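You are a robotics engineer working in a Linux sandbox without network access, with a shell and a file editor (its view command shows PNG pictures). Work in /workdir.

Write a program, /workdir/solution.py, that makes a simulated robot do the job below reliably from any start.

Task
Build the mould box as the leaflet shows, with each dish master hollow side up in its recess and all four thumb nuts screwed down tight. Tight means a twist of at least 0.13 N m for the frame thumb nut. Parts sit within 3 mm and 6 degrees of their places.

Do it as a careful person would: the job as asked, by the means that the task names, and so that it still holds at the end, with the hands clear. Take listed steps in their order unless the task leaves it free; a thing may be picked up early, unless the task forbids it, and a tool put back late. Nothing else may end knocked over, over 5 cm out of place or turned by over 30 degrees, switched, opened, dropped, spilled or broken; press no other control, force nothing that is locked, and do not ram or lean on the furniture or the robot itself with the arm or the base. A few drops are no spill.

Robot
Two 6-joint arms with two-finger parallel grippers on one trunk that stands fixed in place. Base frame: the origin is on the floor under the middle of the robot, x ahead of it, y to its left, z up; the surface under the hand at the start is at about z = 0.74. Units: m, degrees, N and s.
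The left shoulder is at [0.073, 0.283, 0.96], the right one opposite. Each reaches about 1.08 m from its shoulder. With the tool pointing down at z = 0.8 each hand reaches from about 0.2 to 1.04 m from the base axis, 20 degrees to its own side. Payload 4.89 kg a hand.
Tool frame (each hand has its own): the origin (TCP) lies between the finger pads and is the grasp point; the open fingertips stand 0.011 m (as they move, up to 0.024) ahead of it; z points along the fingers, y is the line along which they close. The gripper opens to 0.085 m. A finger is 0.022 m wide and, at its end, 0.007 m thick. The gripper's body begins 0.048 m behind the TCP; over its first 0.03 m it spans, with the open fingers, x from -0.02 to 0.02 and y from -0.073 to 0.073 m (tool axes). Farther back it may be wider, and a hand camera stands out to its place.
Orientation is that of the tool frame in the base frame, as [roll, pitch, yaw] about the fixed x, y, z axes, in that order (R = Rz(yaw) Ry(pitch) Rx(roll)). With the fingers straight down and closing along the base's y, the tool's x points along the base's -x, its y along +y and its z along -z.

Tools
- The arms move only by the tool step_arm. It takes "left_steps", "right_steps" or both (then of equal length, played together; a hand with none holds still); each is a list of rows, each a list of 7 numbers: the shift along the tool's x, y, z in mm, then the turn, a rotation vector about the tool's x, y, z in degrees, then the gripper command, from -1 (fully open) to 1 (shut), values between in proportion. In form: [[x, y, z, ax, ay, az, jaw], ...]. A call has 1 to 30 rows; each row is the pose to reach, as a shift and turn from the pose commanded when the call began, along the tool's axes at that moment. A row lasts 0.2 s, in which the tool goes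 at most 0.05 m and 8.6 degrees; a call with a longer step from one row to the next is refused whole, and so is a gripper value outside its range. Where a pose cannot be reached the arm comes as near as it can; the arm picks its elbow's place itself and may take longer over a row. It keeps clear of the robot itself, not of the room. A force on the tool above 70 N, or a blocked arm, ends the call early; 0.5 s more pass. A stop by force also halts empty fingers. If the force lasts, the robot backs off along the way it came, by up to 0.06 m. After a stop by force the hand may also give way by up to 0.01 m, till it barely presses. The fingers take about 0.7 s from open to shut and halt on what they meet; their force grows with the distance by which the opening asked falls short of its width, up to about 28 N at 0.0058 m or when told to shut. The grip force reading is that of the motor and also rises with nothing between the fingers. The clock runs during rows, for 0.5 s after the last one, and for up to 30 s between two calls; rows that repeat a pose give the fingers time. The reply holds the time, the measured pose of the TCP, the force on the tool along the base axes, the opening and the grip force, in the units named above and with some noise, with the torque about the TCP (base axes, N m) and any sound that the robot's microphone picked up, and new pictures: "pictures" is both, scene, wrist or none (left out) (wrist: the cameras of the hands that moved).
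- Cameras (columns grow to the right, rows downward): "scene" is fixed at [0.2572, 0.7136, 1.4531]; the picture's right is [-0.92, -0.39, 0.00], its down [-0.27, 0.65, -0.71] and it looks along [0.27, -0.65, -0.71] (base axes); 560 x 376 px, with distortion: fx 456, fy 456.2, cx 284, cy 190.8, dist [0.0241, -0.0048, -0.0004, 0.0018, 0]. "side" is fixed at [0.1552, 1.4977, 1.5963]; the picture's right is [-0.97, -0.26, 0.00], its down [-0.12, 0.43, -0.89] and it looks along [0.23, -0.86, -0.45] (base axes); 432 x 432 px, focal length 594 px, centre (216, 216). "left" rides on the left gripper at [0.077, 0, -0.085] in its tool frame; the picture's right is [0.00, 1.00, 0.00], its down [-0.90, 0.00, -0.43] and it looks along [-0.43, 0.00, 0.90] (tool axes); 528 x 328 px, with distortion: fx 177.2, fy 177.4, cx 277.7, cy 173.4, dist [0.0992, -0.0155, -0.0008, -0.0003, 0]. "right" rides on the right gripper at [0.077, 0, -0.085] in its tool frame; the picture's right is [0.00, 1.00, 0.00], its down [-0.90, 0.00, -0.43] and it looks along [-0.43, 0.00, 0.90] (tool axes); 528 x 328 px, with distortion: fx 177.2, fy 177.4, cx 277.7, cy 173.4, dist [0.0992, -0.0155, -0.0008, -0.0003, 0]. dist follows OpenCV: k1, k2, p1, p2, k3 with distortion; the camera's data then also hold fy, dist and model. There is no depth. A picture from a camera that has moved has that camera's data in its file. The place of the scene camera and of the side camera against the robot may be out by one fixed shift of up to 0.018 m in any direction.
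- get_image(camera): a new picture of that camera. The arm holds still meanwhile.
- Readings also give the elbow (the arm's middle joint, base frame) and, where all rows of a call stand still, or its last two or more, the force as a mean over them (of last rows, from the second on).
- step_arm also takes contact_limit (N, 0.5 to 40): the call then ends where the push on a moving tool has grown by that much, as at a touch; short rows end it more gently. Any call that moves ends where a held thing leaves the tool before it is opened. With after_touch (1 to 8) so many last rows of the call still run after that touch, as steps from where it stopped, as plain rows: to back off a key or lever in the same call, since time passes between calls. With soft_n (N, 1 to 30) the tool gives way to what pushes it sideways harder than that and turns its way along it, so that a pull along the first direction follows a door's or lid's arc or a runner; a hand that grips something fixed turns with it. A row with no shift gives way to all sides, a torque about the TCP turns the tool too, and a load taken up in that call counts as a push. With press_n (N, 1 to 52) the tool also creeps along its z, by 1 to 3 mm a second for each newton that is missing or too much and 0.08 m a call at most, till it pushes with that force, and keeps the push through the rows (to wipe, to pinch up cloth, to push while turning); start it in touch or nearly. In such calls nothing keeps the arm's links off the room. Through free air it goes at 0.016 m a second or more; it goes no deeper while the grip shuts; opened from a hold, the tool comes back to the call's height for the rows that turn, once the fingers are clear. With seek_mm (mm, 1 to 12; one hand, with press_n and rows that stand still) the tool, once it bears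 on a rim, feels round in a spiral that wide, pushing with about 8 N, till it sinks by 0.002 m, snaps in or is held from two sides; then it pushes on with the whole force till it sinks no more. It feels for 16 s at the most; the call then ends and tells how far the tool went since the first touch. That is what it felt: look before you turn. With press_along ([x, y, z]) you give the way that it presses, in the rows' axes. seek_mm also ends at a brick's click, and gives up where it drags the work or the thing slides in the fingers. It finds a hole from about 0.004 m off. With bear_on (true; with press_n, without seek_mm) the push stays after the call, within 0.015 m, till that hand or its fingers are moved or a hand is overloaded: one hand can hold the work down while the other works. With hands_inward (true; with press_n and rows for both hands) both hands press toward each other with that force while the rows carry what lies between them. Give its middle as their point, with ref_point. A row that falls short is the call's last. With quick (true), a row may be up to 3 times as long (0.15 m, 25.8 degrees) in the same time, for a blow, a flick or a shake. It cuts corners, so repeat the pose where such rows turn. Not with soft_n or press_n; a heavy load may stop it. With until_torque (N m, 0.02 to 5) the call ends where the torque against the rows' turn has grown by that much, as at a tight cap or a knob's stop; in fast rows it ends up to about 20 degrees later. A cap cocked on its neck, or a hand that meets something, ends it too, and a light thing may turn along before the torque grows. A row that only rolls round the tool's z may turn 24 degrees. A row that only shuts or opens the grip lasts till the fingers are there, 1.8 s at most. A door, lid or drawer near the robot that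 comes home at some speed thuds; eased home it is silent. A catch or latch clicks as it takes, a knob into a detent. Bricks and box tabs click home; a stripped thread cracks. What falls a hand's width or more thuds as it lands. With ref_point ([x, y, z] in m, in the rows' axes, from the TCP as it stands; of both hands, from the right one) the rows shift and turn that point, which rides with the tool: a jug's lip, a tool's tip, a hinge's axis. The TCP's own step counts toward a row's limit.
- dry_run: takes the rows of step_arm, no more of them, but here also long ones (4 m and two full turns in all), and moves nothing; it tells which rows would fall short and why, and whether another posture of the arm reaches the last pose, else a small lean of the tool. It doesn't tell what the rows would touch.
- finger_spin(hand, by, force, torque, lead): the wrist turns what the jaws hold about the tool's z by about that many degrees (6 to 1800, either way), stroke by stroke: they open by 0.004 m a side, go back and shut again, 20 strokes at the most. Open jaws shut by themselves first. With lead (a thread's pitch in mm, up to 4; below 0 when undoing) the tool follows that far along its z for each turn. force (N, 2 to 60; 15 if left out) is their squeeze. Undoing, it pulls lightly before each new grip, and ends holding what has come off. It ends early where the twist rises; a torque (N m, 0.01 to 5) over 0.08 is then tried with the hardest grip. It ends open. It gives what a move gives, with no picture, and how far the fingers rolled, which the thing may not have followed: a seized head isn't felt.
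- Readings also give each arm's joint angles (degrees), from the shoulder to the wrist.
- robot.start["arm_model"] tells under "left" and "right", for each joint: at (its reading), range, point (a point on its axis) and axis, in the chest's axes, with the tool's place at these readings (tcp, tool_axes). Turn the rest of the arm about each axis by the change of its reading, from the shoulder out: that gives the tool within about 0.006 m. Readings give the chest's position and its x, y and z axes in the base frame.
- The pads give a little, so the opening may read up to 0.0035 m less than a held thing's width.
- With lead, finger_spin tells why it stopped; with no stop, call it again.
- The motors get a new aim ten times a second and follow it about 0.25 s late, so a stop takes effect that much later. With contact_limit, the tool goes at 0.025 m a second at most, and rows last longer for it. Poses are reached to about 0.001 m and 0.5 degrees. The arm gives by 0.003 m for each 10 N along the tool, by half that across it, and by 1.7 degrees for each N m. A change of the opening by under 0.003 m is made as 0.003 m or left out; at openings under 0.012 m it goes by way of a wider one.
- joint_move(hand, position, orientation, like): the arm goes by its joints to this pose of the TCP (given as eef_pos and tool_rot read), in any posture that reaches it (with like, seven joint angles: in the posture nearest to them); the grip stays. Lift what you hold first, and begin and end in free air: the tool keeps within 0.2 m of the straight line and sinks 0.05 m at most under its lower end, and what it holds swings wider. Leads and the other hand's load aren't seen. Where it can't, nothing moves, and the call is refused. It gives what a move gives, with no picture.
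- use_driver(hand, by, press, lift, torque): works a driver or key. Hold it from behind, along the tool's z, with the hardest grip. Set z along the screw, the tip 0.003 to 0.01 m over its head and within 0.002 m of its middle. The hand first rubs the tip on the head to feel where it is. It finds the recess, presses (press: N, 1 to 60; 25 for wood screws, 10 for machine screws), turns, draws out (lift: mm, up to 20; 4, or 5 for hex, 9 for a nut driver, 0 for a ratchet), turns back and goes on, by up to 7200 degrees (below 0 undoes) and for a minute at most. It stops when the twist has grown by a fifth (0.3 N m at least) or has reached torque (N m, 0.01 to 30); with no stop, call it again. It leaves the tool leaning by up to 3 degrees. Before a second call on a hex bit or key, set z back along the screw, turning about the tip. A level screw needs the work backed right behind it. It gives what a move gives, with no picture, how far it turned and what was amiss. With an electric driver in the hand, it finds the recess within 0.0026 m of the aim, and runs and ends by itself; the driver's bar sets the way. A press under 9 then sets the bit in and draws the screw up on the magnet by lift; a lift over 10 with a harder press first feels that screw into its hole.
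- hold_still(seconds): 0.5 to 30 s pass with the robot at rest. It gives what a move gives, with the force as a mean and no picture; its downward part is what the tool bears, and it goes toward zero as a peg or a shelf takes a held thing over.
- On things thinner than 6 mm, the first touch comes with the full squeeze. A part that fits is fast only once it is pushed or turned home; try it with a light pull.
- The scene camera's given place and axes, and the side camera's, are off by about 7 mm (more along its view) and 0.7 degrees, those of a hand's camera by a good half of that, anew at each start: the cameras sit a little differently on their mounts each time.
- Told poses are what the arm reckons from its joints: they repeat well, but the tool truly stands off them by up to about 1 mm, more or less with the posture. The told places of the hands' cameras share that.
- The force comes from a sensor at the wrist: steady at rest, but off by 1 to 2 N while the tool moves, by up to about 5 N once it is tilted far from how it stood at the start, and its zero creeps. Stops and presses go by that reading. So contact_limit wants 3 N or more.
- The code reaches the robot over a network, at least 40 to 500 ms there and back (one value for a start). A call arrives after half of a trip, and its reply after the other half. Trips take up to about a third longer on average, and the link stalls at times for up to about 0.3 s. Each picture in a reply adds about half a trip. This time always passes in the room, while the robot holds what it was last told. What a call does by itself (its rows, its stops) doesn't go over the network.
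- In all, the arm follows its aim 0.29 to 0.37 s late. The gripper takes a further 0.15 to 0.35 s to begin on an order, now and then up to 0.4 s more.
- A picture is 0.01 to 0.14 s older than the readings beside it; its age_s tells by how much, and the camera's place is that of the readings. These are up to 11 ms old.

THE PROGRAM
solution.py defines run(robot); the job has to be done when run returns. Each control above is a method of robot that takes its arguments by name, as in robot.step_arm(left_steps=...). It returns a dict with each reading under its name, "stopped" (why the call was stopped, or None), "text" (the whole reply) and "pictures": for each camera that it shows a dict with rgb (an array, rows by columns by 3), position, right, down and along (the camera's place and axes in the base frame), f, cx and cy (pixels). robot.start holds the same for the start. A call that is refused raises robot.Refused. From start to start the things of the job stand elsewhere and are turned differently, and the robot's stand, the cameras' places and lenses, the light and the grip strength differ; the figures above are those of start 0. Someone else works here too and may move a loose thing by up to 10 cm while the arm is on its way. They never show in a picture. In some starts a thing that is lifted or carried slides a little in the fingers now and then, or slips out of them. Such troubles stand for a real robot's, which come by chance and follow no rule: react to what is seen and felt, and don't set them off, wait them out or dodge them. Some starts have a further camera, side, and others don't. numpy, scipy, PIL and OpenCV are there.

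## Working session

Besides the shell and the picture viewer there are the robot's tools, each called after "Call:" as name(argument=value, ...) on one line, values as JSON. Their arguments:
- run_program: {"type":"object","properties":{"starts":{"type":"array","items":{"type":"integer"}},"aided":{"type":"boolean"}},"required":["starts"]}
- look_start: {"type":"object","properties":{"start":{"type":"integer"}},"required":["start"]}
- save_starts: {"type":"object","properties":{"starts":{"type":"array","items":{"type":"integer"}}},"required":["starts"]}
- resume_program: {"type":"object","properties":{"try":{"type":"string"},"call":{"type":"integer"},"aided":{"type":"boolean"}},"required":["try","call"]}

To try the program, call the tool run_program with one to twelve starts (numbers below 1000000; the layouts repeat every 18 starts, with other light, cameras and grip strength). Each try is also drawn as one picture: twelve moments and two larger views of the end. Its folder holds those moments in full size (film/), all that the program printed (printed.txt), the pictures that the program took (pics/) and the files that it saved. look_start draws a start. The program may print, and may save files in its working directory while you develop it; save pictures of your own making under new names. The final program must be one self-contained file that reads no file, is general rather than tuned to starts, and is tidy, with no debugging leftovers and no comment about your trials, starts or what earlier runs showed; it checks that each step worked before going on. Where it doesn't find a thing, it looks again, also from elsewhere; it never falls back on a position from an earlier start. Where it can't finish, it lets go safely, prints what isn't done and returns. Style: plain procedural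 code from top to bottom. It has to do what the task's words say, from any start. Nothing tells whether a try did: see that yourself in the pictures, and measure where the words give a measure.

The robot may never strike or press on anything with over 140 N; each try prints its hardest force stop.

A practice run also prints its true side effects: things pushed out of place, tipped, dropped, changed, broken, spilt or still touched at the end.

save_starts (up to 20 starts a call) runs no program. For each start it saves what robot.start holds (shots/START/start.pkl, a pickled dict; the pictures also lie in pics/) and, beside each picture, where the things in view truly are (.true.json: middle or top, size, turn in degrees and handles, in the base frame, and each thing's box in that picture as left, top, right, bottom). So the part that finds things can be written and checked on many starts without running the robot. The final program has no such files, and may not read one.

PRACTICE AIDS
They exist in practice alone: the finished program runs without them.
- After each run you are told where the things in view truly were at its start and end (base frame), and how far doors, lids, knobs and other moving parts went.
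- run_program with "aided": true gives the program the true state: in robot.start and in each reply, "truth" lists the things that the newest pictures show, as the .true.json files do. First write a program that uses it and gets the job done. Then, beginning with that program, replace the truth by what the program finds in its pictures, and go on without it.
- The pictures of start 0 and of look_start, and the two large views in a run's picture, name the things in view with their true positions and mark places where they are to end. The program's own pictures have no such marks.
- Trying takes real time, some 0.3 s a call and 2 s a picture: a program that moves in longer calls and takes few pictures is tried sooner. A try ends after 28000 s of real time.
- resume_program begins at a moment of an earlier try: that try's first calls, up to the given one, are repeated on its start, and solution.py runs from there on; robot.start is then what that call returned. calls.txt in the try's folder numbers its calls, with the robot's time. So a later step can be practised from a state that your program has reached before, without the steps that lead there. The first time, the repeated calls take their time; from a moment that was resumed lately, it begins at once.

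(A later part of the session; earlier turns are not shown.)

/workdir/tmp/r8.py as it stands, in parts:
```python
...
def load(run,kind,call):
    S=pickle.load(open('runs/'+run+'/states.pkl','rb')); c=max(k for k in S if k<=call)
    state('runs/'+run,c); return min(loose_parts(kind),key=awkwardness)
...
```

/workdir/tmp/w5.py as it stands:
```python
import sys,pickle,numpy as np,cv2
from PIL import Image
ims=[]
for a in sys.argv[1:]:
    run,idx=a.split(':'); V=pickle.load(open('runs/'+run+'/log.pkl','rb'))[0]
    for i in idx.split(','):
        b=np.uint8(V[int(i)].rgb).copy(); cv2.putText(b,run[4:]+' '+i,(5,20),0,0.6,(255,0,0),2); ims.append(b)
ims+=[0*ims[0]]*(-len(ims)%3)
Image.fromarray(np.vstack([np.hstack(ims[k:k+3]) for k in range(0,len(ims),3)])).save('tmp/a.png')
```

Call:
run_program(starts=[8,2,4,10,12,15,16,9], aided=true)

```text
start 8: the program crashed; ended at 1608 s after 790 calls; force stops 0; side effects: none; picture: runs/035_start8/film.png
truly, at the start (base frame, m): mould box base middle [0.682, -0.03, 0.792], turned -94.0 degrees; round dish master middle [0.479, 0.371, 0.758], turned 8.0 degrees; hexagonal dish master middle [0.477, -0.024, 0.761], turned 84.0 degrees; square dish master middle [0.47, 0.308, 0.757], turned -89.0 degrees; triangular dish master middle [0.537, 0.099, 0.761], turned 51.0 degrees; orange divider middle [0.479, -0.301, 0.773], turned -94.0 degrees; teal divider middle [0.531, -0.305, 0.773], turned -94.0 degrees; grooved corner post middle [0.504, -0.189, 0.776], turned 148.0 degrees; grooved corner post middle [0.431, 0.159, 0.753], turned 88.0 degrees; grooved corner post middle [0.554, -0.181, 0.776], turned -157.0 degrees; grooved corner post middle [0.701, -0.19, 0.776], turned 49.0 degrees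; wall panel middle [0.582, -0.309, 0.775], turned -94.0 degrees; wall panel middle [0.634, -0.312, 0.775], turned -94.0 degrees; wall panel middle [0.686, -0.316, 0.775], turned -94.0 degrees; wall panel middle [0.738, -0.32, 0.775], turned -94.0 degrees; top frame middle [0.71, 0.238, 0.765], turned -94.0 degrees
truly, at the end (base frame, m): mould box base middle [0.682, -0.03, 0.792], turned -94.0 degrees; round dish master middle [0.479, 0.371, 0.758], turned 9.0 degrees; hexagonal dish master middle [0.477, -0.024, 0.761], turned 84.0 degrees; square dish master middle [0.47, 0.308, 0.757], turned -90.0 degrees; triangular dish master middle [0.537, 0.099, 0.761], turned 51.0 degrees; orange divider middle [0.682, -0.03, 0.788], turned -94.0 degrees; teal divider middle [0.682, -0.03, 0.788], turned 175.0 degrees; grooved corner post middle [0.604, 0.061, 0.794], turned 176.0 degrees; grooved corner post middle [0.773, 0.048, 0.794], turned 87.0 degrees; grooved corner post middle [0.591, -0.108, 0.794], turned 176.0 degrees; grooved corner post middle [0.76, -0.121, 0.794], turned 85.0 degrees; wall panel middle [0.676, -0.114, 0.796], turned 176.0 degrees; wall panel middle [0.688, 0.054, 0.796], turned 176.0 degrees; wall panel middle [0.721, -0.152, 0.822], turned -94.0 degrees; wall panel middle [0.598, -0.024, 0.796], turned -94.0 degrees; top frame middle [0.71, 0.238, 0.765], turned -94.0 degrees
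Trying again: dropped on purpose.
Trying again: the orange divider cannot be gripped where it lies.
Trying again: dropped on purpose.
Trying again: dropped on purpose.
Trying again: dropped on purpose.
Trying again: dropped on purpose.
Trying again: dropped on purpose.
Trying again: the wall is not where it was.
Trying again: the wall cannot be gripped where it lies.
Traceback (most recent call last):
  File "solution.py", line 1991, in run
    try: _run(robot)
         ~~~~^^^^^^^
  File "solution.py", line 1928, in run
    build(*step)
    ~~~~~^^^^^^^
  File "solution.py", line 1894, in build
    if not (loose_parts(kind) or search(kind)):
                                 ~~~~~~^^^^^^
  File "solution.py", line 1996, in search
    if world.searches > 2: raise RuntimeError("too many searches")
                           ^^^^^^^^^^^^^^^^^^^^^^^^^^^^^^^^^^^^^^^
RuntimeError: too many searches

start 2: the program ran to its end; ended at 2084 s after 913 calls; force stops 0; side effects: none; picture: runs/035_start2/film.png
truly, at the start (base frame, m): mould box base middle [0.647, -0.038, 0.792], turned -78.0 degrees; round dish master middle [0.415, 0.274, 0.761], turned 123.0 degrees; hexagonal dish master middle [0.462, 0.027, 0.761], turned 24.0 degrees; square dish master middle [0.451, 0.382, 0.757], turned -86.0 degrees; triangular dish master middle [0.372, 0.37, 0.754], turned 37.0 degrees; orange divider middle [0.434, -0.319, 0.773], turned -90.0 degrees; teal divider middle [0.486, -0.319, 0.773], turned -90.0 degrees; grooved corner post middle [0.395, -0.075, 0.776], turned -170.0 degrees; grooved corner post middle [0.488, 0.138, 0.776], turned 63.0 degrees; grooved corner post middle [0.488, -0.201, 0.776], turned -110.0 degrees; grooved corner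 post middle [0.397, -0.231, 0.776], turned 102.0 degrees; wall panel middle [0.538, -0.319, 0.775], turned -90.0 degrees; wall panel middle [0.59, -0.319, 0.775], turned -90.0 degrees; wall panel middle [0.642, -0.319, 0.775], turned -90.0 degrees; wall panel middle [0.694, -0.319, 0.775], turned -90.0 degrees; top frame middle [0.624, 0.236, 0.765], turned -90.0 degrees
truly, at the end (base frame, m): mould box base middle [0.647, -0.038, 0.792], turned -78.0 degrees; round dish master middle [0.415, 0.274, 0.761], turned 123.0 degrees; hexagonal dish master middle [0.462, 0.027, 0.761], turned 24.0 degrees; square dish master middle [0.451, 0.383, 0.757], turned -87.0 degrees; triangular dish master middle [0.372, 0.37, 0.754], turned 36.0 degrees; orange divider middle [0.647, -0.038, 0.788], turned 102.0 degrees; teal divider middle [0.647, -0.038, 0.788], turned -168.0 degrees; grooved corner post middle [0.748, -0.103, 0.794], turned -168.0 degrees; grooved corner post middle [0.581, -0.138, 0.794], turned 102.0 degrees; grooved corner post middle [0.713, 0.063, 0.794], turned -78.0 degrees; grooved corner post middle [0.546, 0.028, 0.794], turned 103.0 degrees; wall panel middle [0.564, -0.055, 0.796], turned 102.0 degrees; wall panel middle [0.665, -0.12, 0.796], turned -168.0 degrees; wall panel middle [0.63, 0.046, 0.796], turned -168.0 degrees; wall panel middle [0.521, -0.086, 0.752], turned 102.0 degrees; top frame middle [0.624, 0.236, 0.765], turned -90.0 degrees
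Trying again: dropped on purpose.
Trying again: dropped on purpose.
Trying again: dropped on purpose.
Trying again: dropped on purpose.
Trying again: dropped on purpose.
Trying again: the grip missed the wall.
Trying again: the wall cannot be gripped where it lies.
Trying again: the wall cannot be gripped where it lies.
Trying again: the wall cannot be gripped where it lies.
Trying again: the wall cannot be gripped where it lies.
Trying again: the wall cannot be gripped where it lies.
Trying again: the wall cannot be gripped where it lies.
Trying again: the wall cannot be gripped where it lies.
Trying again: the wall cannot be gripped where it lies.
Trying again: the wall cannot be gripped where it lies.
Trying again: the wall cannot be gripped where it lies.
Trying again: the wall cannot be gripped where it lies.
Trying again: the wall cannot be gripped where it lies.
Trying again: the wall cannot be gripped where it lies.
Trying again: the wall cannot be gripped where it lies.
Trying again: the wall cannot be gripped where it lies.
Trying again: the wall cannot be gripped where it lies.
Trying again: the wall cannot be gripped where it lies.
Trying again: the wall cannot be gripped where it lies.
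Trying again: the wall cannot be gripped where it lies.
Trying again: the wall cannot be gripped where it lies.
Stopped: the wall could not be built in. Not done: wall, tightening the nuts.

start 4: the program crashed; ended at 1160 s after 651 calls; force stops 0; side effects: none; picture: runs/035_start4/film.png
truly, at the start (base frame, m): mould box base middle [0.617, 0.016, 0.792], turned -92.0 degrees; round dish master middle [0.458, 0.301, 0.761], turned -92.0 degrees; hexagonal dish master middle [0.425, 0.129, 0.761], turned -26.0 degrees; square dish master middle [0.427, 0.386, 0.761], turned -162.0 degrees; triangular dish master middle [0.423, 0.211, 0.761], turned 78.0 degrees; orange divider middle [0.427, -0.264, 0.773], turned -92.0 degrees; teal divider middle [0.479, -0.265, 0.773], turned -92.0 degrees; grooved corner post middle [0.447, 0.066, 0.776], turned -92.0 degrees; grooved corner post middle [0.636, -0.146, 0.776], turned -67.0 degrees; grooved corner post middle [0.397, 0.021, 0.776], turned -129.0 degrees; grooved corner post middle [0.439, -0.059, 0.776], turned -14.0 degrees; wall panel middle [0.531, -0.266, 0.775], turned -92.0 degrees; wall panel middle [0.583, -0.268, 0.775], turned -92.0 degrees; wall panel middle [0.635, -0.269, 0.775], turned -92.0 degrees; wall panel middle [0.687, -0.271, 0.775], turned -92.0 degrees; top frame middle [0.633, 0.286, 0.765], turned -92.0 degrees
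truly, at the end (base frame, m): mould box base middle [0.617, 0.016, 0.792], turned -92.0 degrees; round dish master middle [0.458, 0.301, 0.761], turned -92.0 degrees; hexagonal dish master middle [0.425, 0.129, 0.761], turned -26.0 degrees; square dish master middle [0.428, 0.386, 0.761], turned -162.0 degrees; triangular dish master middle [0.423, 0.211, 0.761], turned 78.0 degrees; orange divider middle [0.617, 0.017, 0.788], turned 88.0 degrees; teal divider middle [0.617, 0.017, 0.788], turned 178.0 degrees; grooved corner post middle [0.53, -0.066, 0.794], turned -92.0 degrees; grooved corner post middle [0.705, 0.099, 0.794], turned -91.0 degrees; grooved corner post middle [0.7, -0.071, 0.794], turned -92.0 degrees; grooved corner post middle [0.534, 0.104, 0.794], turned -2.0 degrees; wall panel middle [0.62, 0.101, 0.796], turned 178.0 degrees; wall panel middle [0.532, 0.019, 0.796], turned -91.0 degrees; wall panel middle [0.615, -0.068, 0.796], turned 179.0 degrees; wall panel middle [0.796, -0.107, 0.743], turned -90.0 degrees; top frame middle [0.633, 0.286, 0.765], turned -92.0 degrees
Trying again: dropped on purpose.
Trying again: dropped on purpose.
Trying again: dropped on purpose.
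Trying again: dropped on purpose.
Trying again: dropped on purpose.
Trying again: dropped on purpose.
Trying again: the wall is not where it was.
Trying again: the fingers met something on the way to the wall.
Traceback (most recent call last):
  File "solution.py", line 1991, in run
    try: _run(robot)
         ~~~~^^^^^^^
  File "solution.py", line 1928, in run
    build(*step)
    ~~~~~^^^^^^^
  File "solution.py", line 1894, in build
    if not (loose_parts(kind) or search(kind)):
                                 ~~~~~~^^^^^^
  File "solution.py", line 1996, in search
    if world.searches > 2: raise RuntimeError("too many searches")
                           ^^^^^^^^^^^^^^^^^^^^^^^^^^^^^^^^^^^^^^^
RuntimeError: too many searches

start 10: the program ran to its end; ended at 1076 s after 677 calls; force stops 0; side effects: none; picture: runs/035_start10/film.png
truly, at the start (base frame, m): mould box base middle [0.517, -0.011, 0.792], turned -91.0 degrees; round dish master middle [0.281, 0.049, 0.757], turned 79.0 degrees; hexagonal dish master middle [0.278, -0.051, 0.757], turned 37.0 degrees; square dish master middle [0.375, 0.389, 0.761], turned -88.0 degrees; triangular dish master middle [0.384, 0.154, 0.761], turned 54.0 degrees; orange divider middle [0.328, -0.291, 0.773], turned -91.0 degrees; teal divider middle [0.38, -0.292, 0.773], turned -91.0 degrees; grooved corner post middle [0.379, 0.218, 0.776], turned -83.0 degrees; grooved corner post middle [0.309, 0.156, 0.776], turned 54.0 degrees; grooved corner post middle [0.458, -0.168, 0.776], turned -139.0 degrees; grooved corner post middle [0.376, -0.077, 0.776], turned 52.0 degrees; wall panel middle [0.432, -0.294, 0.775], turned -91.0 degrees; wall panel middle [0.484, -0.295,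 0.775], turned -91.0 degrees; wall panel middle [0.536, -0.296, 0.775], turned -91.0 degrees; wall panel middle [0.588, -0.297, 0.775], turned -91.0 degrees; top frame middle [0.532, 0.259, 0.765], turned -91.0 degrees
truly, at the end (base frame, m): mould box base middle [0.517, -0.01, 0.792], turned -91.0 degrees; round dish master middle [0.281, 0.049, 0.757], turned 80.0 degrees; hexagonal dish master middle [0.278, -0.051, 0.757], turned 37.0 degrees; square dish master middle [0.375, 0.389, 0.761], turned -88.0 degrees; triangular dish master middle [0.384, 0.154, 0.761], turned 54.0 degrees; orange divider middle [0.517, -0.01, 0.788], turned -91.0 degrees; teal divider middle [0.517, -0.01, 0.788], turned 179.0 degrees; grooved corner post middle [0.604, 0.073, 0.794], turned -92.0 degrees; grooved corner post middle [0.6, -0.097, 0.794], turned 89.0 degrees; grooved corner post middle [0.43, -0.093, 0.794], turned 179.0 degrees; grooved corner post middle [0.434, 0.077, 0.794], turned 88.0 degrees; wall panel middle [0.515, -0.095, 0.796], turned 179.0 degrees; wall panel middle [0.602, -0.012, 0.796], turned 89.0 degrees; wall panel middle [0.432, -0.008, 0.796], turned 89.0 degrees; wall panel middle [0.519, 0.075, 0.796], turned 179.0 degrees; top frame middle [0.532, 0.259, 0.765], turned -91.0 degrees
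Trying again: dropped on purpose.
Trying again: dropped on purpose.
Trying again: dropped on purpose.
Trying again: dropped on purpose.
Trying again: dropped on purpose.
Trying again: dropped on purpose.
Trying again: the wall has slipped out of the fingers.
The mould box is built.

start 12: the program ran to its end; ended at 1605 s after 841 calls; force stops 0; side effects: none; picture: runs/035_start12/film.png
truly, at the start (base frame, m): mould box base middle [0.537, 0.017, 0.792], turned -92.0 degrees; round dish master middle [0.382, 0.304, 0.761], turned -92.0 degrees; hexagonal dish master middle [0.383, 0.068, 0.761], turned 150.0 degrees; square dish master middle [0.324, 0.165, 0.761], turned -9.0 degrees; triangular dish master middle [0.351, 0.232, 0.761], turned 12.0 degrees; orange divider middle [0.343, -0.26, 0.773], turned -92.0 degrees; teal divider middle [0.395, -0.262, 0.773], turned -92.0 degrees; grooved corner post middle [0.401, -0.122, 0.776], turned -108.0 degrees; grooved corner post middle [0.545, -0.153, 0.776], turned -9.0 degrees; grooved corner post middle [0.406, 0.18, 0.776], turned 74.0 degrees; grooved corner post middle [0.638, -0.289, 0.776], turned -41.0 degrees; wall panel middle [0.447, -0.264, 0.775], turned -92.0 degrees; wall panel middle [0.499, -0.266, 0.775], turned -92.0 degrees; wall panel middle [0.551, -0.269, 0.775], turned -92.0 degrees; wall panel middle [0.603, -0.271, 0.775], turned -92.0 degrees; top frame middle [0.556, 0.287, 0.765], turned -92.0 degrees
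truly, at the end (base frame, m): mould box base middle [0.537, 0.017, 0.792], turned -92.0 degrees; round dish master middle [0.382, 0.304, 0.761], turned -92.0 degrees; hexagonal dish master middle [0.383, 0.068, 0.761], turned 150.0 degrees; square dish master middle [0.324, 0.165, 0.761], turned -9.0 degrees; triangular dish master middle [0.351, 0.232, 0.761], turned 12.0 degrees; orange divider middle [0.537, 0.017, 0.788], turned -92.0 degrees; teal divider middle [0.537, 0.017, 0.788], turned -2.0 degrees; grooved corner post middle [0.619, -0.071, 0.794], turned -93.0 degrees; grooved corner post middle [0.448, -0.064, 0.794], turned -91.0 degrees; grooved corner post middle [0.626, 0.099, 0.794], turned 87.0 degrees; grooved corner post middle [0.456, 0.106, 0.794], turned -3.0 degrees; wall panel middle [0.534, -0.068, 0.796], turned 178.0 degrees; wall panel middle [0.552, -0.151, 0.773], turned 172.0 degrees; wall panel middle [0.605, -0.117, 0.801], turned -93.0 degrees; wall panel middle [0.541, 0.102, 0.796], turned 178.0 degrees; top frame middle [0.556, 0.287, 0.765], turned -92.0 degrees
Trying again: dropped on purpose.
Trying again: the orange divider cannot be gripped where it lies.
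Trying again: dropped on purpose.
Trying again: dropped on purpose.
Trying again: dropped on purpose.
Trying again: dropped on purpose.
Trying again: the wall does not go in.
Trying again: the wall cannot be gripped where it lies.
Trying again: the wall cannot be gripped where it lies.
Trying again: the wall cannot be gripped where it lies.
Trying again: the wall cannot be gripped where it lies.
Trying again: the wall cannot be gripped where it lies.
Trying again: the wall cannot be gripped where it lies.
Trying again: the wall cannot be gripped where it lies.
Trying again: the wall cannot be gripped where it lies.
Trying again: the wall cannot be gripped where it lies.
Trying again: the wall cannot be gripped where it lies.
Trying again: the wall cannot be gripped where it lies.
Trying again: the wall cannot be gripped where it lies.
Trying again: the wall cannot be gripped where it lies.
Trying again: the wall cannot be gripped where it lies.
Trying again: the wall cannot be gripped where it lies.
Trying again: the wall cannot be gripped where it lies.
Trying again: the wall cannot be gripped where it lies.
Trying again: the wall cannot be gripped where it lies.
Trying again: the wall cannot be gripped where it lies.
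Trying again: the wall cannot be gripped where it lies.
Trying again: the wall cannot be gripped where it lies.
Trying again: the wall cannot be gripped where it lies.
Stopped: the wall could not be built in. Not done: wall, tightening the nuts.

start 15: the program ran to its end; ended at 1267 s after 708 calls; force stops 0; side effects: none; picture: runs/035_start15/film.png
truly, at the start (base frame, m): mould box base middle [0.727, -0.053, 0.792], turned -179.0 degrees; round dish master middle [0.506, 0.031, 0.76], turned 10.0 degrees; hexagonal dish master middle [0.5, 0.172, 0.757], turned -70.0 degrees; square dish master middle [0.588, 0.369, 0.761], turned -115.0 degrees; triangular dish master middle [0.512, 0.32, 0.76], turned -100.0 degrees; orange divider middle [0.543, -0.308, 0.773], turned -91.0 degrees; teal divider middle [0.595, -0.309, 0.773], turned -91.0 degrees; grooved corner post middle [0.481, -0.084, 0.767], turned 121.0 degrees; grooved corner post middle [0.684, 0.098, 0.776], turned 37.0 degrees; grooved corner post middle [0.583, -0.049, 0.776], turned 24.0 degrees; grooved corner post middle [0.51, -0.249, 0.776], turned -178.0 degrees; wall panel middle [0.647, -0.31, 0.775], turned -91.0 degrees; wall panel middle [0.699, -0.312, 0.775], turned -91.0 degrees; wall panel middle [0.751, -0.313, 0.775], turned -91.0 degrees; wall panel middle [0.803, -0.314, 0.775], turned -91.0 degrees; top frame middle [0.746, 0.242, 0.765], turned -91.0 degrees
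truly, at the end (base frame, m): mould box base middle [0.727, -0.053, 0.792], turned -179.0 degrees; round dish master middle [0.505, 0.031, 0.76], turned 10.0 degrees; hexagonal dish master middle [0.499, 0.172, 0.757], turned -70.0 degrees; square dish master middle [0.588, 0.369, 0.761], turned -115.0 degrees; triangular dish master middle [0.511, 0.32, 0.759], turned -100.0 degrees; orange divider middle [0.727, -0.053, 0.788], turned 0.0 degrees; teal divider middle [0.727, -0.053, 0.788], turned 90.0 degrees; grooved corner post middle [0.813, -0.137, 0.794], turned 91.0 degrees; grooved corner post middle [0.811, 0.033, 0.794], turned 1.0 degrees; grooved corner post middle [0.641, 0.031, 0.794], turned 0.0 degrees; grooved corner post middle [0.643, -0.138, 0.794], turned -180.0 degrees; wall panel middle [0.728, -0.137, 0.796], turned -180.0 degrees; wall panel middle [0.812, -0.053, 0.796], turned -89.0 degrees; wall panel middle [0.727, 0.032, 0.796], turned -179.0 degrees; wall panel middle [0.642, -0.054, 0.796], turned 91.0 degrees; top frame middle [0.746, 0.243, 0.765], turned -91.0 degrees
Trying again: dropped on purpose.
Trying again: dropped on purpose.
Trying again: dropped on purpose.
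Trying again: the wall has slipped out of the fingers.
Trying again: dropped on purpose.
Trying again: dropped on purpose.
Trying again: the wall cannot be gripped where it lies.
Trying again: dropped on purpose.
The mould box is built.

start 16: the program ran to its end; ended at 1451 s after 913 calls; force stops 0; side effects: none; picture: runs/035_start16/film.png
truly, at the start (base frame, m): mould box base middle [0.647, 0.012, 0.792], turned -110.0 degrees; round dish master middle [0.43, 0.284, 0.761], turned -74.0 degrees; hexagonal dish master middle [0.391, 0.137, 0.759], turned -14.0 degrees; square dish master middle [0.403, 0.363, 0.761], turned 169.0 degrees; triangular dish master middle [0.469, 0.174, 0.761], turned -13.0 degrees; orange divider middle [0.434, -0.283, 0.773], turned -91.0 degrees; teal divider middle [0.486, -0.284, 0.773], turned -91.0 degrees; grooved corner post middle [0.554, -0.167, 0.776], turned -108.0 degrees; grooved corner post middle [0.398, -0.337, 0.776], turned -168.0 degrees; grooved corner post middle [0.472, 0.108, 0.776], turned -18.0 degrees; grooved corner post middle [0.726, -0.166, 0.776], turned 46.0 degrees; wall panel middle [0.538, -0.284, 0.775], turned -91.0 degrees; wall panel middle [0.59, -0.285, 0.775], turned -91.0 degrees; wall panel middle [0.642, -0.285, 0.775], turned -91.0 degrees; wall panel middle [0.694, -0.286, 0.775], turned -91.0 degrees; top frame middle [0.629, 0.27, 0.765], turned -91.0 degrees
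truly, at the end (base frame, m): mould box base middle [0.647, 0.012, 0.792], turned -110.0 degrees; round dish master middle [0.43, 0.284, 0.761], turned -74.0 degrees; hexagonal dish master middle [0.391, 0.137, 0.759], turned -14.0 degrees; square dish master middle [0.403, 0.363, 0.761], turned 169.0 degrees; triangular dish master middle [0.468, 0.174, 0.761], turned -13.0 degrees; orange divider middle [0.646, 0.011, 0.788], turned 70.0 degrees; teal divider middle [0.646, 0.011, 0.788], turned -20.0 degrees; grooved corner post middle [0.538, -0.039, 0.794], turned -110.0 degrees; grooved corner post middle [0.697, -0.098, 0.794], turned 161.0 degrees; grooved corner post middle [0.596, 0.12, 0.794], turned -20.0 degrees; grooved corner post middle [0.755, 0.062, 0.794], turned 70.0 degrees; wall panel middle [0.726, -0.018, 0.796], turned -110.0 degrees; wall panel middle [0.618, -0.068, 0.796], turned 160.0 degrees; wall panel middle [0.675, 0.091, 0.796], turned -20.0 degrees; wall panel middle [0.567, 0.041, 0.796], turned -110.0 degrees; top frame middle [0.629, 0.27, 0.765], turned -91.0 degrees
Trying again: dropped on purpose.
Trying again: dropped on purpose.
Trying again: the post has slipped out of the fingers.
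Trying again: dropped on purpose.
Trying again: dropped on purpose.
Trying again: the wall has slipped out of the fingers.
Trying again: the wall has slipped out of the fingers.
Trying again: the wall cannot be gripped where it lies.
Trying again: the wall cannot be gripped where it lies.
Trying again: dropped on purpose.
Trying again: dropped on purpose.
Trying again: the wall has slipped out of the fingers.
Trying again: the wall cannot be gripped where it lies.
Trying again: the wall does not go in.
The mould box is built.

start 9: the program ran to its end; ended at 1315 s after 661 calls; force stops 0; side effects: none; picture: runs/035_start9/film.png
truly, at the start (base frame, m): mould box base middle [0.666, -0.084, 0.792], turned -90.0 degrees; round dish master middle [0.525, 0.216, 0.761], turned 67.0 degrees; hexagonal dish master middle [0.433, 0.252, 0.758], turned -87.0 degrees; square dish master middle [0.459, 0.311, 0.761], turned 99.0 degrees; triangular dish master middle [0.517, 0.086, 0.761], turned 56.0 degrees; orange divider middle [0.484, -0.369, 0.773], turned -90.0 degrees; teal divider middle [0.536, -0.369, 0.773], turned -90.0 degrees; grooved corner post middle [0.468, -0.05, 0.776], turned 20.0 degrees; grooved corner post middle [0.556, -0.249, 0.776], turned -179.0 degrees; grooved corner post middle [0.738, -0.226, 0.776], turned 116.0 degrees; grooved corner post middle [0.481, -0.172, 0.776], turned -113.0 degrees; wall panel middle [0.588, -0.369, 0.775], turned -90.0 degrees; wall panel middle [0.64, -0.369, 0.775], turned -90.0 degrees; wall panel middle [0.692, -0.369, 0.775], turned -90.0 degrees; wall panel middle [0.744, -0.369, 0.775], turned -90.0 degrees; top frame middle [0.674, 0.186, 0.765], turned -90.0 degrees
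truly, at the end (base frame, m): mould box base middle [0.666, -0.084, 0.792], turned -90.0 degrees; round dish master middle [0.525, 0.216, 0.761], turned 67.0 degrees; hexagonal dish master middle [0.432, 0.252, 0.758], turned -87.0 degrees; square dish master middle [0.459, 0.311, 0.761], turned 99.0 degrees; triangular dish master middle [0.517, 0.086, 0.761], turned 56.0 degrees; orange divider middle [0.666, -0.084, 0.788], turned -90.0 degrees; teal divider middle [0.666, -0.084, 0.788], turned 0.0 degrees; grooved corner post middle [0.751, -0.169, 0.794], turned 0.0 degrees; grooved corner post middle [0.581, -0.169, 0.794], turned 179.0 degrees; grooved corner post middle [0.751, 0.001, 0.794], turned 90.0 degrees; grooved corner post middle [0.581, 0.001, 0.794], turned -91.0 degrees; wall panel middle [0.751, -0.083, 0.796], turned -90.0 degrees; wall panel middle [0.667, 0.001, 0.796], turned 0.0 degrees; wall panel middle [0.667, -0.169, 0.796], turned 0.0 degrees; wall panel middle [0.582, -0.083, 0.796], turned 90.0 degrees; top frame middle [0.674, 0.186, 0.765], turned -90.0 degrees
Trying again: dropped on purpose.
Trying again: dropped on purpose.
Trying again: dropped on purpose.
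Trying again: dropped on purpose.
Trying again: dropped on purpose.
Trying again: dropped on purpose.
Trying again: the wall has slipped out of the fingers.
Trying again: the wall cannot be gripped where it lies.
The mould box is built.
```

```bash
cd /workdir; grep -h -A3 "PUSH " runs/035_start{8,12,15,16,9}/notes.txt | grep -E "PUSHED|FOUND|ABOUT" | grep -v "\[0. 0. 0.\]" | head -30 | cut -c1-120; for s in 8 4; do echo == $s; cut -c1-170 runs/035_start$s/notes.txt | tac | awk '{print} /DROP/{exit}' | tac | grep -v "STEP\|ABOUT\|None) \| None " | head -22; done
```

```text
  186 #83 PUSHED [-16.9   1.6   0. ]
  199 #91   ABOUT 31 [ 485.  -304.2  766.4]
 1594 #782 PUSHED [ -4.7 -49.8   0. ]
 1607 #790   ABOUT 231 [827.5 154.5 776.5]
  161 #86 PUSHED [ -0.5 -17.    0. ]
  176 #95   ABOUT 31 [ 428.6 -194.7  768.4]
== 8
 1124 #606 DROP wall 10 15 -19 [ 720.2 -151.6  916.1]
 1124 #606 TROUBLE dropped on purpose 
 1139 #614   FOUND wall (array([ 566. , -417.8,  789.7]), 'tilt 131') 0.56
 1139 #614 SEARCH
 1162 #622   FOUND wall (array([584.2, -23.3, 815.9]), 'tilt 11') 0.49
 1183 #630   FOUND wall (array([649.4, -94.4, 835.8]), 'tilt 131') 0.52
 1205 #638   FOUND wall (array([ 597.2, -396.7,  809.7]), 'tilt 136') 0.54
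 1226 #646   FOUND wall (array([ 555.6, -403. ,  770.6]), 'tilt 46') 0.53
 1250 #655   FOUND wall (array([831.5, 204.7, 777.1]), 'tilt 121') 0.61
 1267 #660     left hand out of reach, approached as far as the arm can row 3 (row 3: joint 3 at its end (1 is at the shoulder); short by 0.007 m and 1.0 degrees)
 1271 #663   FOUND wall (array([875.3, 179.4, 767.2]), 'tilt 139') 0.57
 1292 #671   FOUND wall (array([895.6,  33.5, 760.3]), 'tilt 130') 0.64
 1312 #679   FOUND wall (array([912.3, 190.4, 765.3]), 'tilt 147') 0.60
 1333 #688   FOUND wall (array([ 796.9, -370. ,  761.3]), 'tilt 131') 0.59
 1355 #696   FOUND wall (array([580.1, -51.8, 827.5]), 'tilt 3') 0.56
 1376 #704   FOUND wall (array([694.7,  61.6, 844.8]), 'tilt 141') 0.59
 1394 #709     right hand out of reach, approached as far as the arm can row 3 (row 3: joint 3 at its end (1 is at the shoulder); short by 0.023 m and 4.0 degrees)
 1398 #712   FOUND wall (array([847.1, 262.4, 757.7]), 'tilt 100') 0.54
 1419 #720   FOUND wall (array([ 559.7, -412.9,  783.9]), 'tilt 126') 0.72
 1433 #725    stop: stopped in row 5 (right hand): the arm was blocked (forearm on something outside); the commanded pose is now the measured one
 1433 #726   refit wall view 206 [ 567.2 -410.2  787.1] tilt 54 moved [7.5 2.8 3.2] 0.33
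 1433 #726 TROUBLE the wall is not where it was 
== 4
  808 #502 DROP wall 10 15 5 [ 701.6 -101.8  915.4]
  808 #502 TROUBLE dropped on purpose 
  821 #510   FOUND wall (array([623. , 135. , 784.5]), 'tilt 43') 0.46
  821 #510 SEARCH
  841 #518   FOUND wall (array([516.1,  15.9, 817.8]), 'tilt 7') 0.50
  861 #526   FOUND wall (array([ 777.6, -117. ,  768.5]), 'tilt 98') 0.67
  878 #532   refit wall view 138 [ 776.1 -117.6  765.3] tilt 82 moved [-1.5 -0.6 -3.2] 0.40
  878 #532 TROUBLE the wall is not where it was 
  893 #541   FOUND wall (array([634.4, 137.4, 786.6]), 'tilt 47') 0.48
  893 #541 SEARCH
  914 #549   FOUND wall (array([ 784.4, -141.8,  754.1]), 'tilt 91') 0.51
  934 #557   FOUND wall (array([ 789.6, -110.9,  764.6]), 'tilt 49') 0.63
  955 #565   FOUND wall (array([ 781.9, -112.1,  774.5]), 'tilt 57') 0.63
  976 #573   FOUND wall (array([ 475.2, -386.5,  775.2]), 'tilt 136') 0.56
  997 #582   FOUND wall (array([749.6, 259.3, 786.4]), 'tilt 142') 0.59
 1015 #590   FOUND wall (array([764.1, 204.1, 757.9]), 'tilt 117') 0.48
 1036 #598   FOUND wall (array([379.7, 338.5, 766.2]), 'tilt 140') 0.48
 1054 #606   FOUND wall (array([752.5, 278.5, 782.8]), 'tilt 133') 0.55
 1074 #615   FOUND wall (array([ 561.2, -389.7,  811.8]), 'tilt 0') 0.52
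 1094 #623   FOUND wall (array([ 498.3, -402.3,  760.8]), 'tilt 126') 0.58
 1114 #631   FOUND wall (array([ 795.4, -106.6,  743.2]), 'tilt 90') 0.79
 1136 #638   refit wall view 188 [ 795.1 -107.2  743.2] tilt 90 moved [-0.2 -0.6 -0. ] 0.83
```

```bash
cd /workdir && for s in 2 12; do echo == $s; cut -c1-170 runs/035_start$s/notes.txt | tac | awk '{print} /DROP/{exit}' | tac | grep -v "STEP\|ABOUT\|None) \| None \|   base" | head -42; done
```

```text
== 2
  712 #475 DROP wall 5 9 25 [540.8 -73.  916. ]
  712 #475 TROUBLE dropped on purpose 
  726 #484   FOUND wall (array([524.4, -85.8, 762.7]), 'tilt 119') 0.81
  746 #490   refit wall view 124 [524.4 -86.  762.7] tilt 61 moved [-0.1 -0.2 -0. ] 0.89
  757 #495   felt 3.59 3.74 -1.50 [1.1 0.2 0.3] w 66.3
  760 #497    stop: stopped in row 1 (right hand): the held thing left the tool; the commanded pose is now the measured one
  760 #497   missed [ 1.   0.5 -0.1] w 41.1
  764 #500 TROUBLE the grip missed the wall 
  774 #508   FOUND wall (array([520.2, -86.3, 751.4]), 'tilt 90') 0.82
  790 #514   refit wall view 130 [ 561.4 -289.9  766.2] tilt 90 moved [0.1 0.2 0. ] 0.84
  799 #519   felt 3.59 6.20 0.00 [0.8 0.1 0.5] w 66.3
  802 #522   gripped 131 [-0.3 -0.1 -0. ] seeming [ 0.2 -0.2  0.5] 0.77
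  804 #523 relay wall right cost 102 open 66.00 width 49.9 grip 25 heading 90 lean 0 -> heading -0 [480.   0. 950.]
  817 #529   gripped 132 [ 0.1 -0.  -0. ] seeming [-0.2 -0.3  0.5] 0.77
  829 #536   hold 133 [ 0.1 -0.1 -0. ]
  843 #544   refit wall view 135 [ 434.3 -113.7  773.9] tilt 0 moved [ 0.1  0.2 -0. ] 0.92
  850 #550   refit wall view 137 [ 434.2 -113.8  773.9] tilt 0 moved [-0.  -0.1  0. ] 0.92
  856 #556   gripped 138 [ 0.1 -0.1 -0. ] seeming [ 0.5 -1.5  0.6] 0.86
  857 #557 plan wall left cost 14 open 22 width 6.0 grip 24 heading -90 lean 0 -> heading -78 [563.5 -55.3 795.5]
  860 #559   hold 139 [ 0.2  0.  -0. ]
  862 #561   hold 140 [ 0.5  0.  -0. ]
  867 #566   insert 44.86 [-0.4 -0.5  0.3] 52.10 [-0.3 -0.7 -1. ] w 6.0
  871 #570   insert 36.86 [-0.4 -0.1  0.5] 20.83 [-0.3 -0.3 -0.8] w 6.0
  877 #574   insert 0.16 [-0.7  0.   5.4] 45.51 [-0.6 -0.2  4.1] w 6.0
  890 #582   seated 0.87 0.87 [ 0.1  0.3  0.   0.  -0.4 -0. ] [ 0.3 -0.4 -0.8] w 85.3
  890 #582   placed [ 0.5  0.1  0.   0.1 -0.   0. ] 0.87 [ 0.3 -0.4 -0.8] w 85.3
  890 #582 PUSH wall [-43.8 234.3 -12.2] tilt 90
  933 #589 PUSHED [-29.3  -6.3   0. ]
  933 #589 TROUBLE the wall cannot be gripped where it lies 
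  947 #598   FOUND wall (array([520.1, -86.1, 751.5]), 'tilt 90') 0.79
  947 #598 PUSH wall [-43.8 234.5 -12.1] tilt 90
  994 #606 PUSHED [-29.4  -6.2   0. ]
  994 #606 TROUBLE the wall cannot be gripped where it lies 
 1007 #615   FOUND wall (array([520.6, -86.2, 751.3]), 'tilt 90') 0.78
 1007 #615 PUSH wall [-43.4 234.4 -12.3] tilt 90
 1054 #623 PUSHED [-29.3  -6.3   0. ]
 1054 #623 TROUBLE the wall cannot be gripped where it lies 
 1067 #632   FOUND wall (array([520.6, -86.1, 751.4]), 'tilt 90') 0.79
 1067 #632 PUSH wall [-43.4 234.5 -12.2] tilt 90
 1114 #640 PUSHED [-29.4  -6.    0. ]
 1114 #640 TROUBLE the wall cannot be gripped where it lies 
 1128 #649   FOUND wall (array([520.7, -86.1, 751.2]), 'tilt 90') 0.80
== 12
  922 #584 DROP wall 9 15 -8 [ 581.9 -131.8  917.1]
  922 #584 TROUBLE dropped on purpose 
  934 #592   FOUND wall (array([546.6, 143.7, 780.2]), 'tilt 49') 0.46
  954 #598   refit wall view 146 [ 402.4 -126.3  750.9] tilt 90 moved [ 0.6 -0.   0. ] 0.87
  965 #603   felt 1.39 1.81 -1.50 [ 0.  -0.1  0.3] w 57.4
  967 #606   gripped 147 [-0.   0.1  0. ] seeming [ 0. -0.  0.] 0.95
  969 #607 relay wall right cost 124 open 57.00 width 50.2 grip 22 heading 5 lean 0 -> heading -0 [480.   0. 950.]
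  979 #612   gripped 148 [1.  0.1 0. ] seeming [ 1.6 -0.6  0.8] 0.69
  990 #619   hold 149 [ 0.  -0.1 -0. ]
 1003 #627   refit wall view 151 [ 554.3 -148.4  773.3] tilt 0 moved [ 5.6 -3.8 -0. ] 0.34
 1018 #636   FOUND wall (array([ 554. , -162.2,  776.7]), 'tilt 3') 0.76
 1032 #642   refit wall view 157 [ 554.3 -161.9  776.9] tilt 3 moved [0.3 0.3 0.2] 0.82
 1039 #648   gripped 158 [ 0.2  0.1 -0. ] seeming [ 0.7 -1.3  1.3] 0.64
 1040 #649 plan wall right cost 12 open 22 width 6.1 grip 26 heading -12 lean 3 -> heading 88 [622.3  13.8 795.4]
 1045 #651   hold 159 [ 0.1 -0.1  0. ]
 1047 #652   met [0.1 2.1 0.5] w 6.1
 1048 #653 TROUBLE the wall does not go in 
 1053 #656   hold 160 [-0.1  0.   0. ]
 1064 #664   refit wall view 162 [ 553.9 -146.1  773.3] tilt 0 moved [ 5.3 -0.6  0. ] 0.19
 1074 #672   FOUND wall (array([ 552.1, -150.3,  772.9]), 'tilt 131') 0.72
 1074 #672 TROUBLE the wall cannot be gripped where it lies 
 1099 #680   FOUND wall (array([ 552.3, -150.3,  772.6]), 'tilt 50') 0.70
 1099 #680 TROUBLE the wall cannot be gripped where it lies 
 1124 #688   FOUND wall (array([ 552.2, -150.3,  773.3]), 'tilt 131') 0.71
 1124 #688 TROUBLE the wall cannot be gripped where it lies 
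 1149 #696   FOUND wall (array([ 552.1, -150.3,  772.9]), 'tilt 49') 0.71
 1149 #696 TROUBLE the wall cannot be gripped where it lies 
 1172 #704   FOUND wall (array([ 552.1, -150.3,  773.1]), 'tilt 131') 0.71
 1172 #704 TROUBLE the wall cannot be gripped where it lies 
 1197 #712   FOUND wall (array([ 552.3, -150.3,  773.1]), 'tilt 131') 0.72
 1197 #712 TROUBLE the wall cannot be gripped where it lies 
 1221 #720   FOUND wall (array([ 552.1, -150.3,  773.1]), 'tilt 49') 0.71
 1221 #720 TROUBLE the wall cannot be gripped where it lies 
 1245 #728   FOUND wall (array([ 552.2, -150.3,  772.2]), 'tilt 49') 0.73
 1245 #728 TROUBLE the wall cannot be gripped where it lies 
 1269 #736   FOUND wall (array([ 552.2, -150.4,  772.8]), 'tilt 131') 0.72
 1269 #736 TROUBLE the wall cannot be gripped where it lies 
 1293 #744   FOUND wall (array([ 552.3, -150.3,  772.6]), 'tilt 49') 0.72
 1293 #744 TROUBLE the wall cannot be gripped where it lies 
 1316 #752   FOUND wall (array([ 552.1, -150.3,  773.2]), 'tilt 131') 0.70
 1316 #752 TROUBLE the wall cannot be gripped where it lies 
 1340 #760   FOUND wall (array([ 552.2, -150.3,  773.2]), 'tilt 49') 0.71
```

```bash
cd /workdir && for s in 8 12 15 16 9; do awk -v s=$s '/FOUND|refit/{if(p){print s, "  after:",$0; p=0}; last=$0} /PUSHED/&&!/\[0. 0. 0.\]/{print s,"before:",last; print s,push; print s,$0; p=1} /PUSH /{push=$0}' runs/035_start$s/notes.txt; done | cut -c1-130; sed -n 583,590p runs/035_start2/calls.txt | cut -c1-250; grep -n "press_n" runs/035_start2/calls.txt | head -3 | cut -c1-300
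```

```text
8 before:   158 #76   FOUND orange divider (array([ 501.9, -305.9,  766.4]), 'tilt 90') 0.84
8   158 #76 PUSH orange divider [-106.8   -1.7    3.5] tilt 90
8   186 #83 PUSHED [-16.9   1.6   0. ]
8   after:   199 #91   FOUND orange divider (array([ 488.5, -303.5,  766.7]), 'tilt 90') 0.83
8 before:  1554 #775   FOUND wall (array([832.3, 204.2, 776.5]), 'tilt 119') 0.66
8  1554 #775 PUSH wall [184.7 531.6  12.8] tilt 61
8  1594 #782 PUSHED [ -4.7 -49.8   0. ]
8   after:  1607 #790   FOUND wall (array([869.1,  56.1, 762.9]), 'tilt 142') 0.57
12 before:   135 #78   FOUND orange divider (array([ 429.1, -177.7,  768.4]), 'tilt 89') 0.76
12   135 #78 PUSH orange divider [-49.   87.5   5. ] tilt 89
12   161 #86 PUSHED [ -0.5 -17.    0. ]
12   after:   176 #95   FOUND orange divider (array([ 426.8, -188.6,  766.5]), 'tilt 90') 0.79
583 919.6 s dry_run
584 923.2 s step_arm
585 927.1 s step_arm
586 929.7 s step_arm
587 930.5 s step_arm
588 932.0 s step_arm
589 933.2 s step_arm
590 937.0 s step_arm
```

```bash
cd /workdir && python3 - <<'EOF'
import pickle
for s,t in ((8,1139),(12,1074),(4,1136),(12,1003)):
    V=pickle.load(open(f'runs/035_start{s}/log.pkl','rb'))[0]
    print(s,[i for i,v in enumerate(V) if t-14<v.t<=t+1])
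EOF
tail -22 runs/035_start4/notes.txt | cut -c1-160 | head -12; cat src/62_fallen.py
```

```text
8 [149, 150, 151, 152]
12 [161, 162, 163, 164, 165, 166]
4 [187, 188]
12 [149, 150, 151]
 1114 #631   ABOUT 183 [ 650.4 -164.8  748. ]
 1114 #631   FOUND wall (array([ 795.4, -106.6,  743.2]), 'tilt 90') 0.79
 1114 #631 STEP wall
 1136 #638   refit wall view 188 [ 795.1 -107.2  743.2] tilt 90 moved [-0.2 -0.6 -0. ] 0.83
 1146 #643 TROUBLE the fingers met something on the way to the wall 
 1159 #651   ABOUT 189 [ 795.1 -107.2  743.2]
 1159 #651   FOUND wall (array([619. , 117. , 838.4]), 'tilt 132') 0.52
 1159 #651 Traceback (most recent call last):
  File "solution.py", line 1991, in run
    try: _run(robot)
         ~~~~^^^^^^^
  File "solution.py", line 1928, in run


# ---------------------------------------------------------------- finding a panel or the frame wherever it has fallen

def tone_mask(view, kind):
    """Where a view has the colour of this kind; the walls are light, the frame is dark."""
    if SHAPES[kind].colour:
        return colour_mask(view, SHAPES[kind].colour)
    brightness = view.hsv[..., 2] / np.percentile(view.hsv[..., 2], 90)
    return np.uint8((view.hsv[..., 1] < 0.25) & (brightness > 0.68 if kind == "wall" else brightness < 0.5))


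def straight_edges(view):
    """The lines of sight to both ends of each long straight edge that borders on the tone."""
    plain, tone = (cv2.undistort(np.uint8(image), view.lens, view.bend) for image in (view.rgb, cv2.dilate(view.tone, np.ones((5, 5)))))
    ends = np.vstack([cv2.createLineSegmentDetector().detect(channel)[0].reshape(-1, 2, 2) for channel in cv2.split(plain)[::2]])
    borders = sample(tone, np.linspace(ends[:, 0], ends[:, 1], 9)).mean(0) > 0.6
    ends = ends[borders & (np.linalg.norm(ends[:, 0] - ends[:, 1], axis=1) > 20)]
    return np.dstack([ends, np.ones(ends.shape[:2])]) @ np.linalg.inv(view.lens).T @ camera_of(view)[:3, :3].T


def within(edges, depth):
    """Points that lie this deep in a body, behind its edges."""
    return edges[..., :3] - depth * (edges[..., 6:9] + edges[..., 9:12])


def evidence(views, edges):
    """For each set of edge rows, how well the views show edges there, and how much of the tone just within them."""
    lined, toned, count = 0, 0, 0.1 * len(views) * edges.shape[1]
    for view in views:
        pixels, sight = project(view, edges[..., :3]), camera_of(view)[:3, 3] - edges[..., :3]
        along, field = unit(project(view, edges[..., :3] + edges[..., 3:6]) - pixels), sample(view.field, pixels)
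        seen = in_picture(view, pixels) & (sample(view.gripper, pixels) == 0)
        seen &= np.maximum((sight * edges[..., 6:9]).sum(2), (sight * edges[..., 9:12]).sum(2)) >= 0
        match = field[..., 0] * (along[..., 1] ** 2 - along[..., 0] ** 2) - 2 * field[..., 1] * along.prod(2)
        lined, count = lined + (match * seen).sum(1), count + seen.sum(1)
        toned = toned + (sample(view.tone, project(view, within(edges, 3))) * seen).sum(1)
    return lined / count, toned / count


def stray_lines(views):
    """Poses whose x runs along the long straight edges in space that touch no known thing, the clearest first."""
    known = [solid(carry(thing.pose, thing.shape.corners)) for thing in world.things] + [leaflet(70)]
    lines, sights = [], [(camera_of(view)[:3, 3], straight_edges(view)) for view in views]
    for (eye, rays), (other_eye, other_rays) in permutations(sights, 2):
        planes = np.cross(other_rays[:, 0], other_rays[:, 1])
        ends = eye + rays * ((planes @ (other_eye - eye))[:, None, None] / np.einsum("mk,nek->mne", planes, rays))[..., None]
        span, sight = ends[:, :, 1] - ends[:, :, 0], ends.mean(2) - other_eye
        between = (np.cross(other_rays[:, None, 0], sight) * np.cross(sight, other_rays[:, None, 1])).sum(2) > 0
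        about = (abs(carry(inverse(world.mat.pose), ends) - (0, 0, 53)) < (250, 500, 60)).all((2, 3))
        length = np.linalg.norm(span, axis=2)
        lines += [line for line in ends[between & about & (abs(length - 125) < 95) & (abs(span[..., 2]) < 0.7 * length)]
                  if clearance(line.mean(0)[None], known) > 2.5]
    if not lines:
        return []
    lengths, poses = np.linalg.norm(np.diff(lines, axis=1)[:, 0], axis=1), []
    lined = evidence(views, np.array([edge(*line, 0 * UP, 0 * UP, length / 20) for line, length in zip(lines, lengths)]))[0]
    for a, b in np.array(lines)[np.argsort(-lined * lengths ** 0.3)[:400]]:
        if all(abs(carry(inverse(pose), (a, b))[:, 1:]).max() > 4 for pose in poses):
            along, level = unit(b - a), unit(np.cross(UP, b - a))
            poses.append(make_pose((a + b) / 2, np.column_stack([along, level, np.cross(along, level)])))
    return poses[:24]


def squared(shape, pose, firm):
    """The nearest pose in which a panel lies level, or stands upright with its top edge where it was, on the firm things."""
    along = unit(pose[:3, 0] * (1, 1, 0))
    level = make_pose(pose[:3, 3] + 23 * pose[2, 2] * pose[:3, 2] * (1, 1, 0), np.column_stack([along, np.cross(UP, along), UP]))
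    square = level @ make_pose(axes=spin((90 * round(np.degrees(np.arctan2(pose[2, 1], pose[2, 2])) / 90), 0, 0)))
    soles = within(moved_edges(square, shape.edges[::3]), 3) - 3.5 * UP
    for lift in np.arange(8, -8, -0.5):
        if soles[:, 2].min() + lift < TABLE or clearance(soles + lift * UP, firm) < 0:
            return raised(square, lift)
    return pose


def find_fallen(views, kind):
    """The pose of a panel or the frame, however it lies, and a mark. Each stray line is tried as one of its top edges."""
    for view in views:
        view.tone, view.gripper = tone_mask(view, kind), gripper_mask(view)
        view.field = cv2.GaussianBlur(edge_directions(view.rgb, 0.07), (0, 0), 1.5)
    shape, guesses, found = SHAPES[kind], [], [(None, 0)]
    brink, breadth = shape.corners.max(0) * (0, 1, 1), np.ptp(shape.corners[:, 1:], axis=0).max()
    trials = np.array([flat(yaw=yaw) @ make_pose((x, 0, 0), spin((roll, 0, 0))) @ make_pose(-brink)
                       for yaw in (0, 180) for x in range(-60, 61, 6) for roll in np.arange(0, 360, 330 / breadth)])
    rows = shape.edges[::len(shape.edges) // 80]
    firm = [planes for thing in world.things if thing.kind not in SMALL_PARTS or thing.seat is not None
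            for planes in moved_solids(thing.pose, thing.shape.solids, -0.5)] + [leaflet(70)]
    for line in stray_lines(views):
        poses = line @ trials
        heights = poses[:, 2, :3] @ shape.corners.T + poses[:, 2, 3:]
        poses = poses[(heights.min(1) > TABLE - 5) & (heights.max(1) < TABLE + 135)]
        if len(poses):
            edges = np.array([moved_edges(pose, rows) for pose in poses])
            merits = np.prod(evidence(views, edges), axis=0)
            guesses += [(merits[k], poses[k]) for k in np.argsort(-merits)[:12] if clearance(within(edges[k], 3), firm) > -2][:3]
    for _, guess in sorted(guesses, key=lambda pair: -pair[0])[:15]:
        others = screens_at(guess[:3, 3])
        free = fit(views, shape, guess, (5, 5, 5, 8, 8, 4), (5, 3, 2, 1.5), others)
        square = fit(views, shape, squared(shape, free[0], firm), LEVEL, (3, 2, 1.5), others)
        for (pose, backing), credit in ((free, 0), (square, 0.03)):
            edges = moved_edges(pose, shape.edges)
            if clearance(within(edges, 3), firm) > -1 and edges[:, 2].min() > TABLE - 2.5:
                found.append((pose, backing * evidence(views, edges[None])[1][0] ** 0.5 + credit))
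                note("fallen", pose, backing, evidence(views, edges[None])[1][0], credit)
    return max(found, key=lambda pair: pair[1])
```

```bash
cd /workdir && python3 tmp/w5.py 035_start8:149,150,151,152 035_start12:150,163,164,165 035_start4:188
```

```text
(no output)
```

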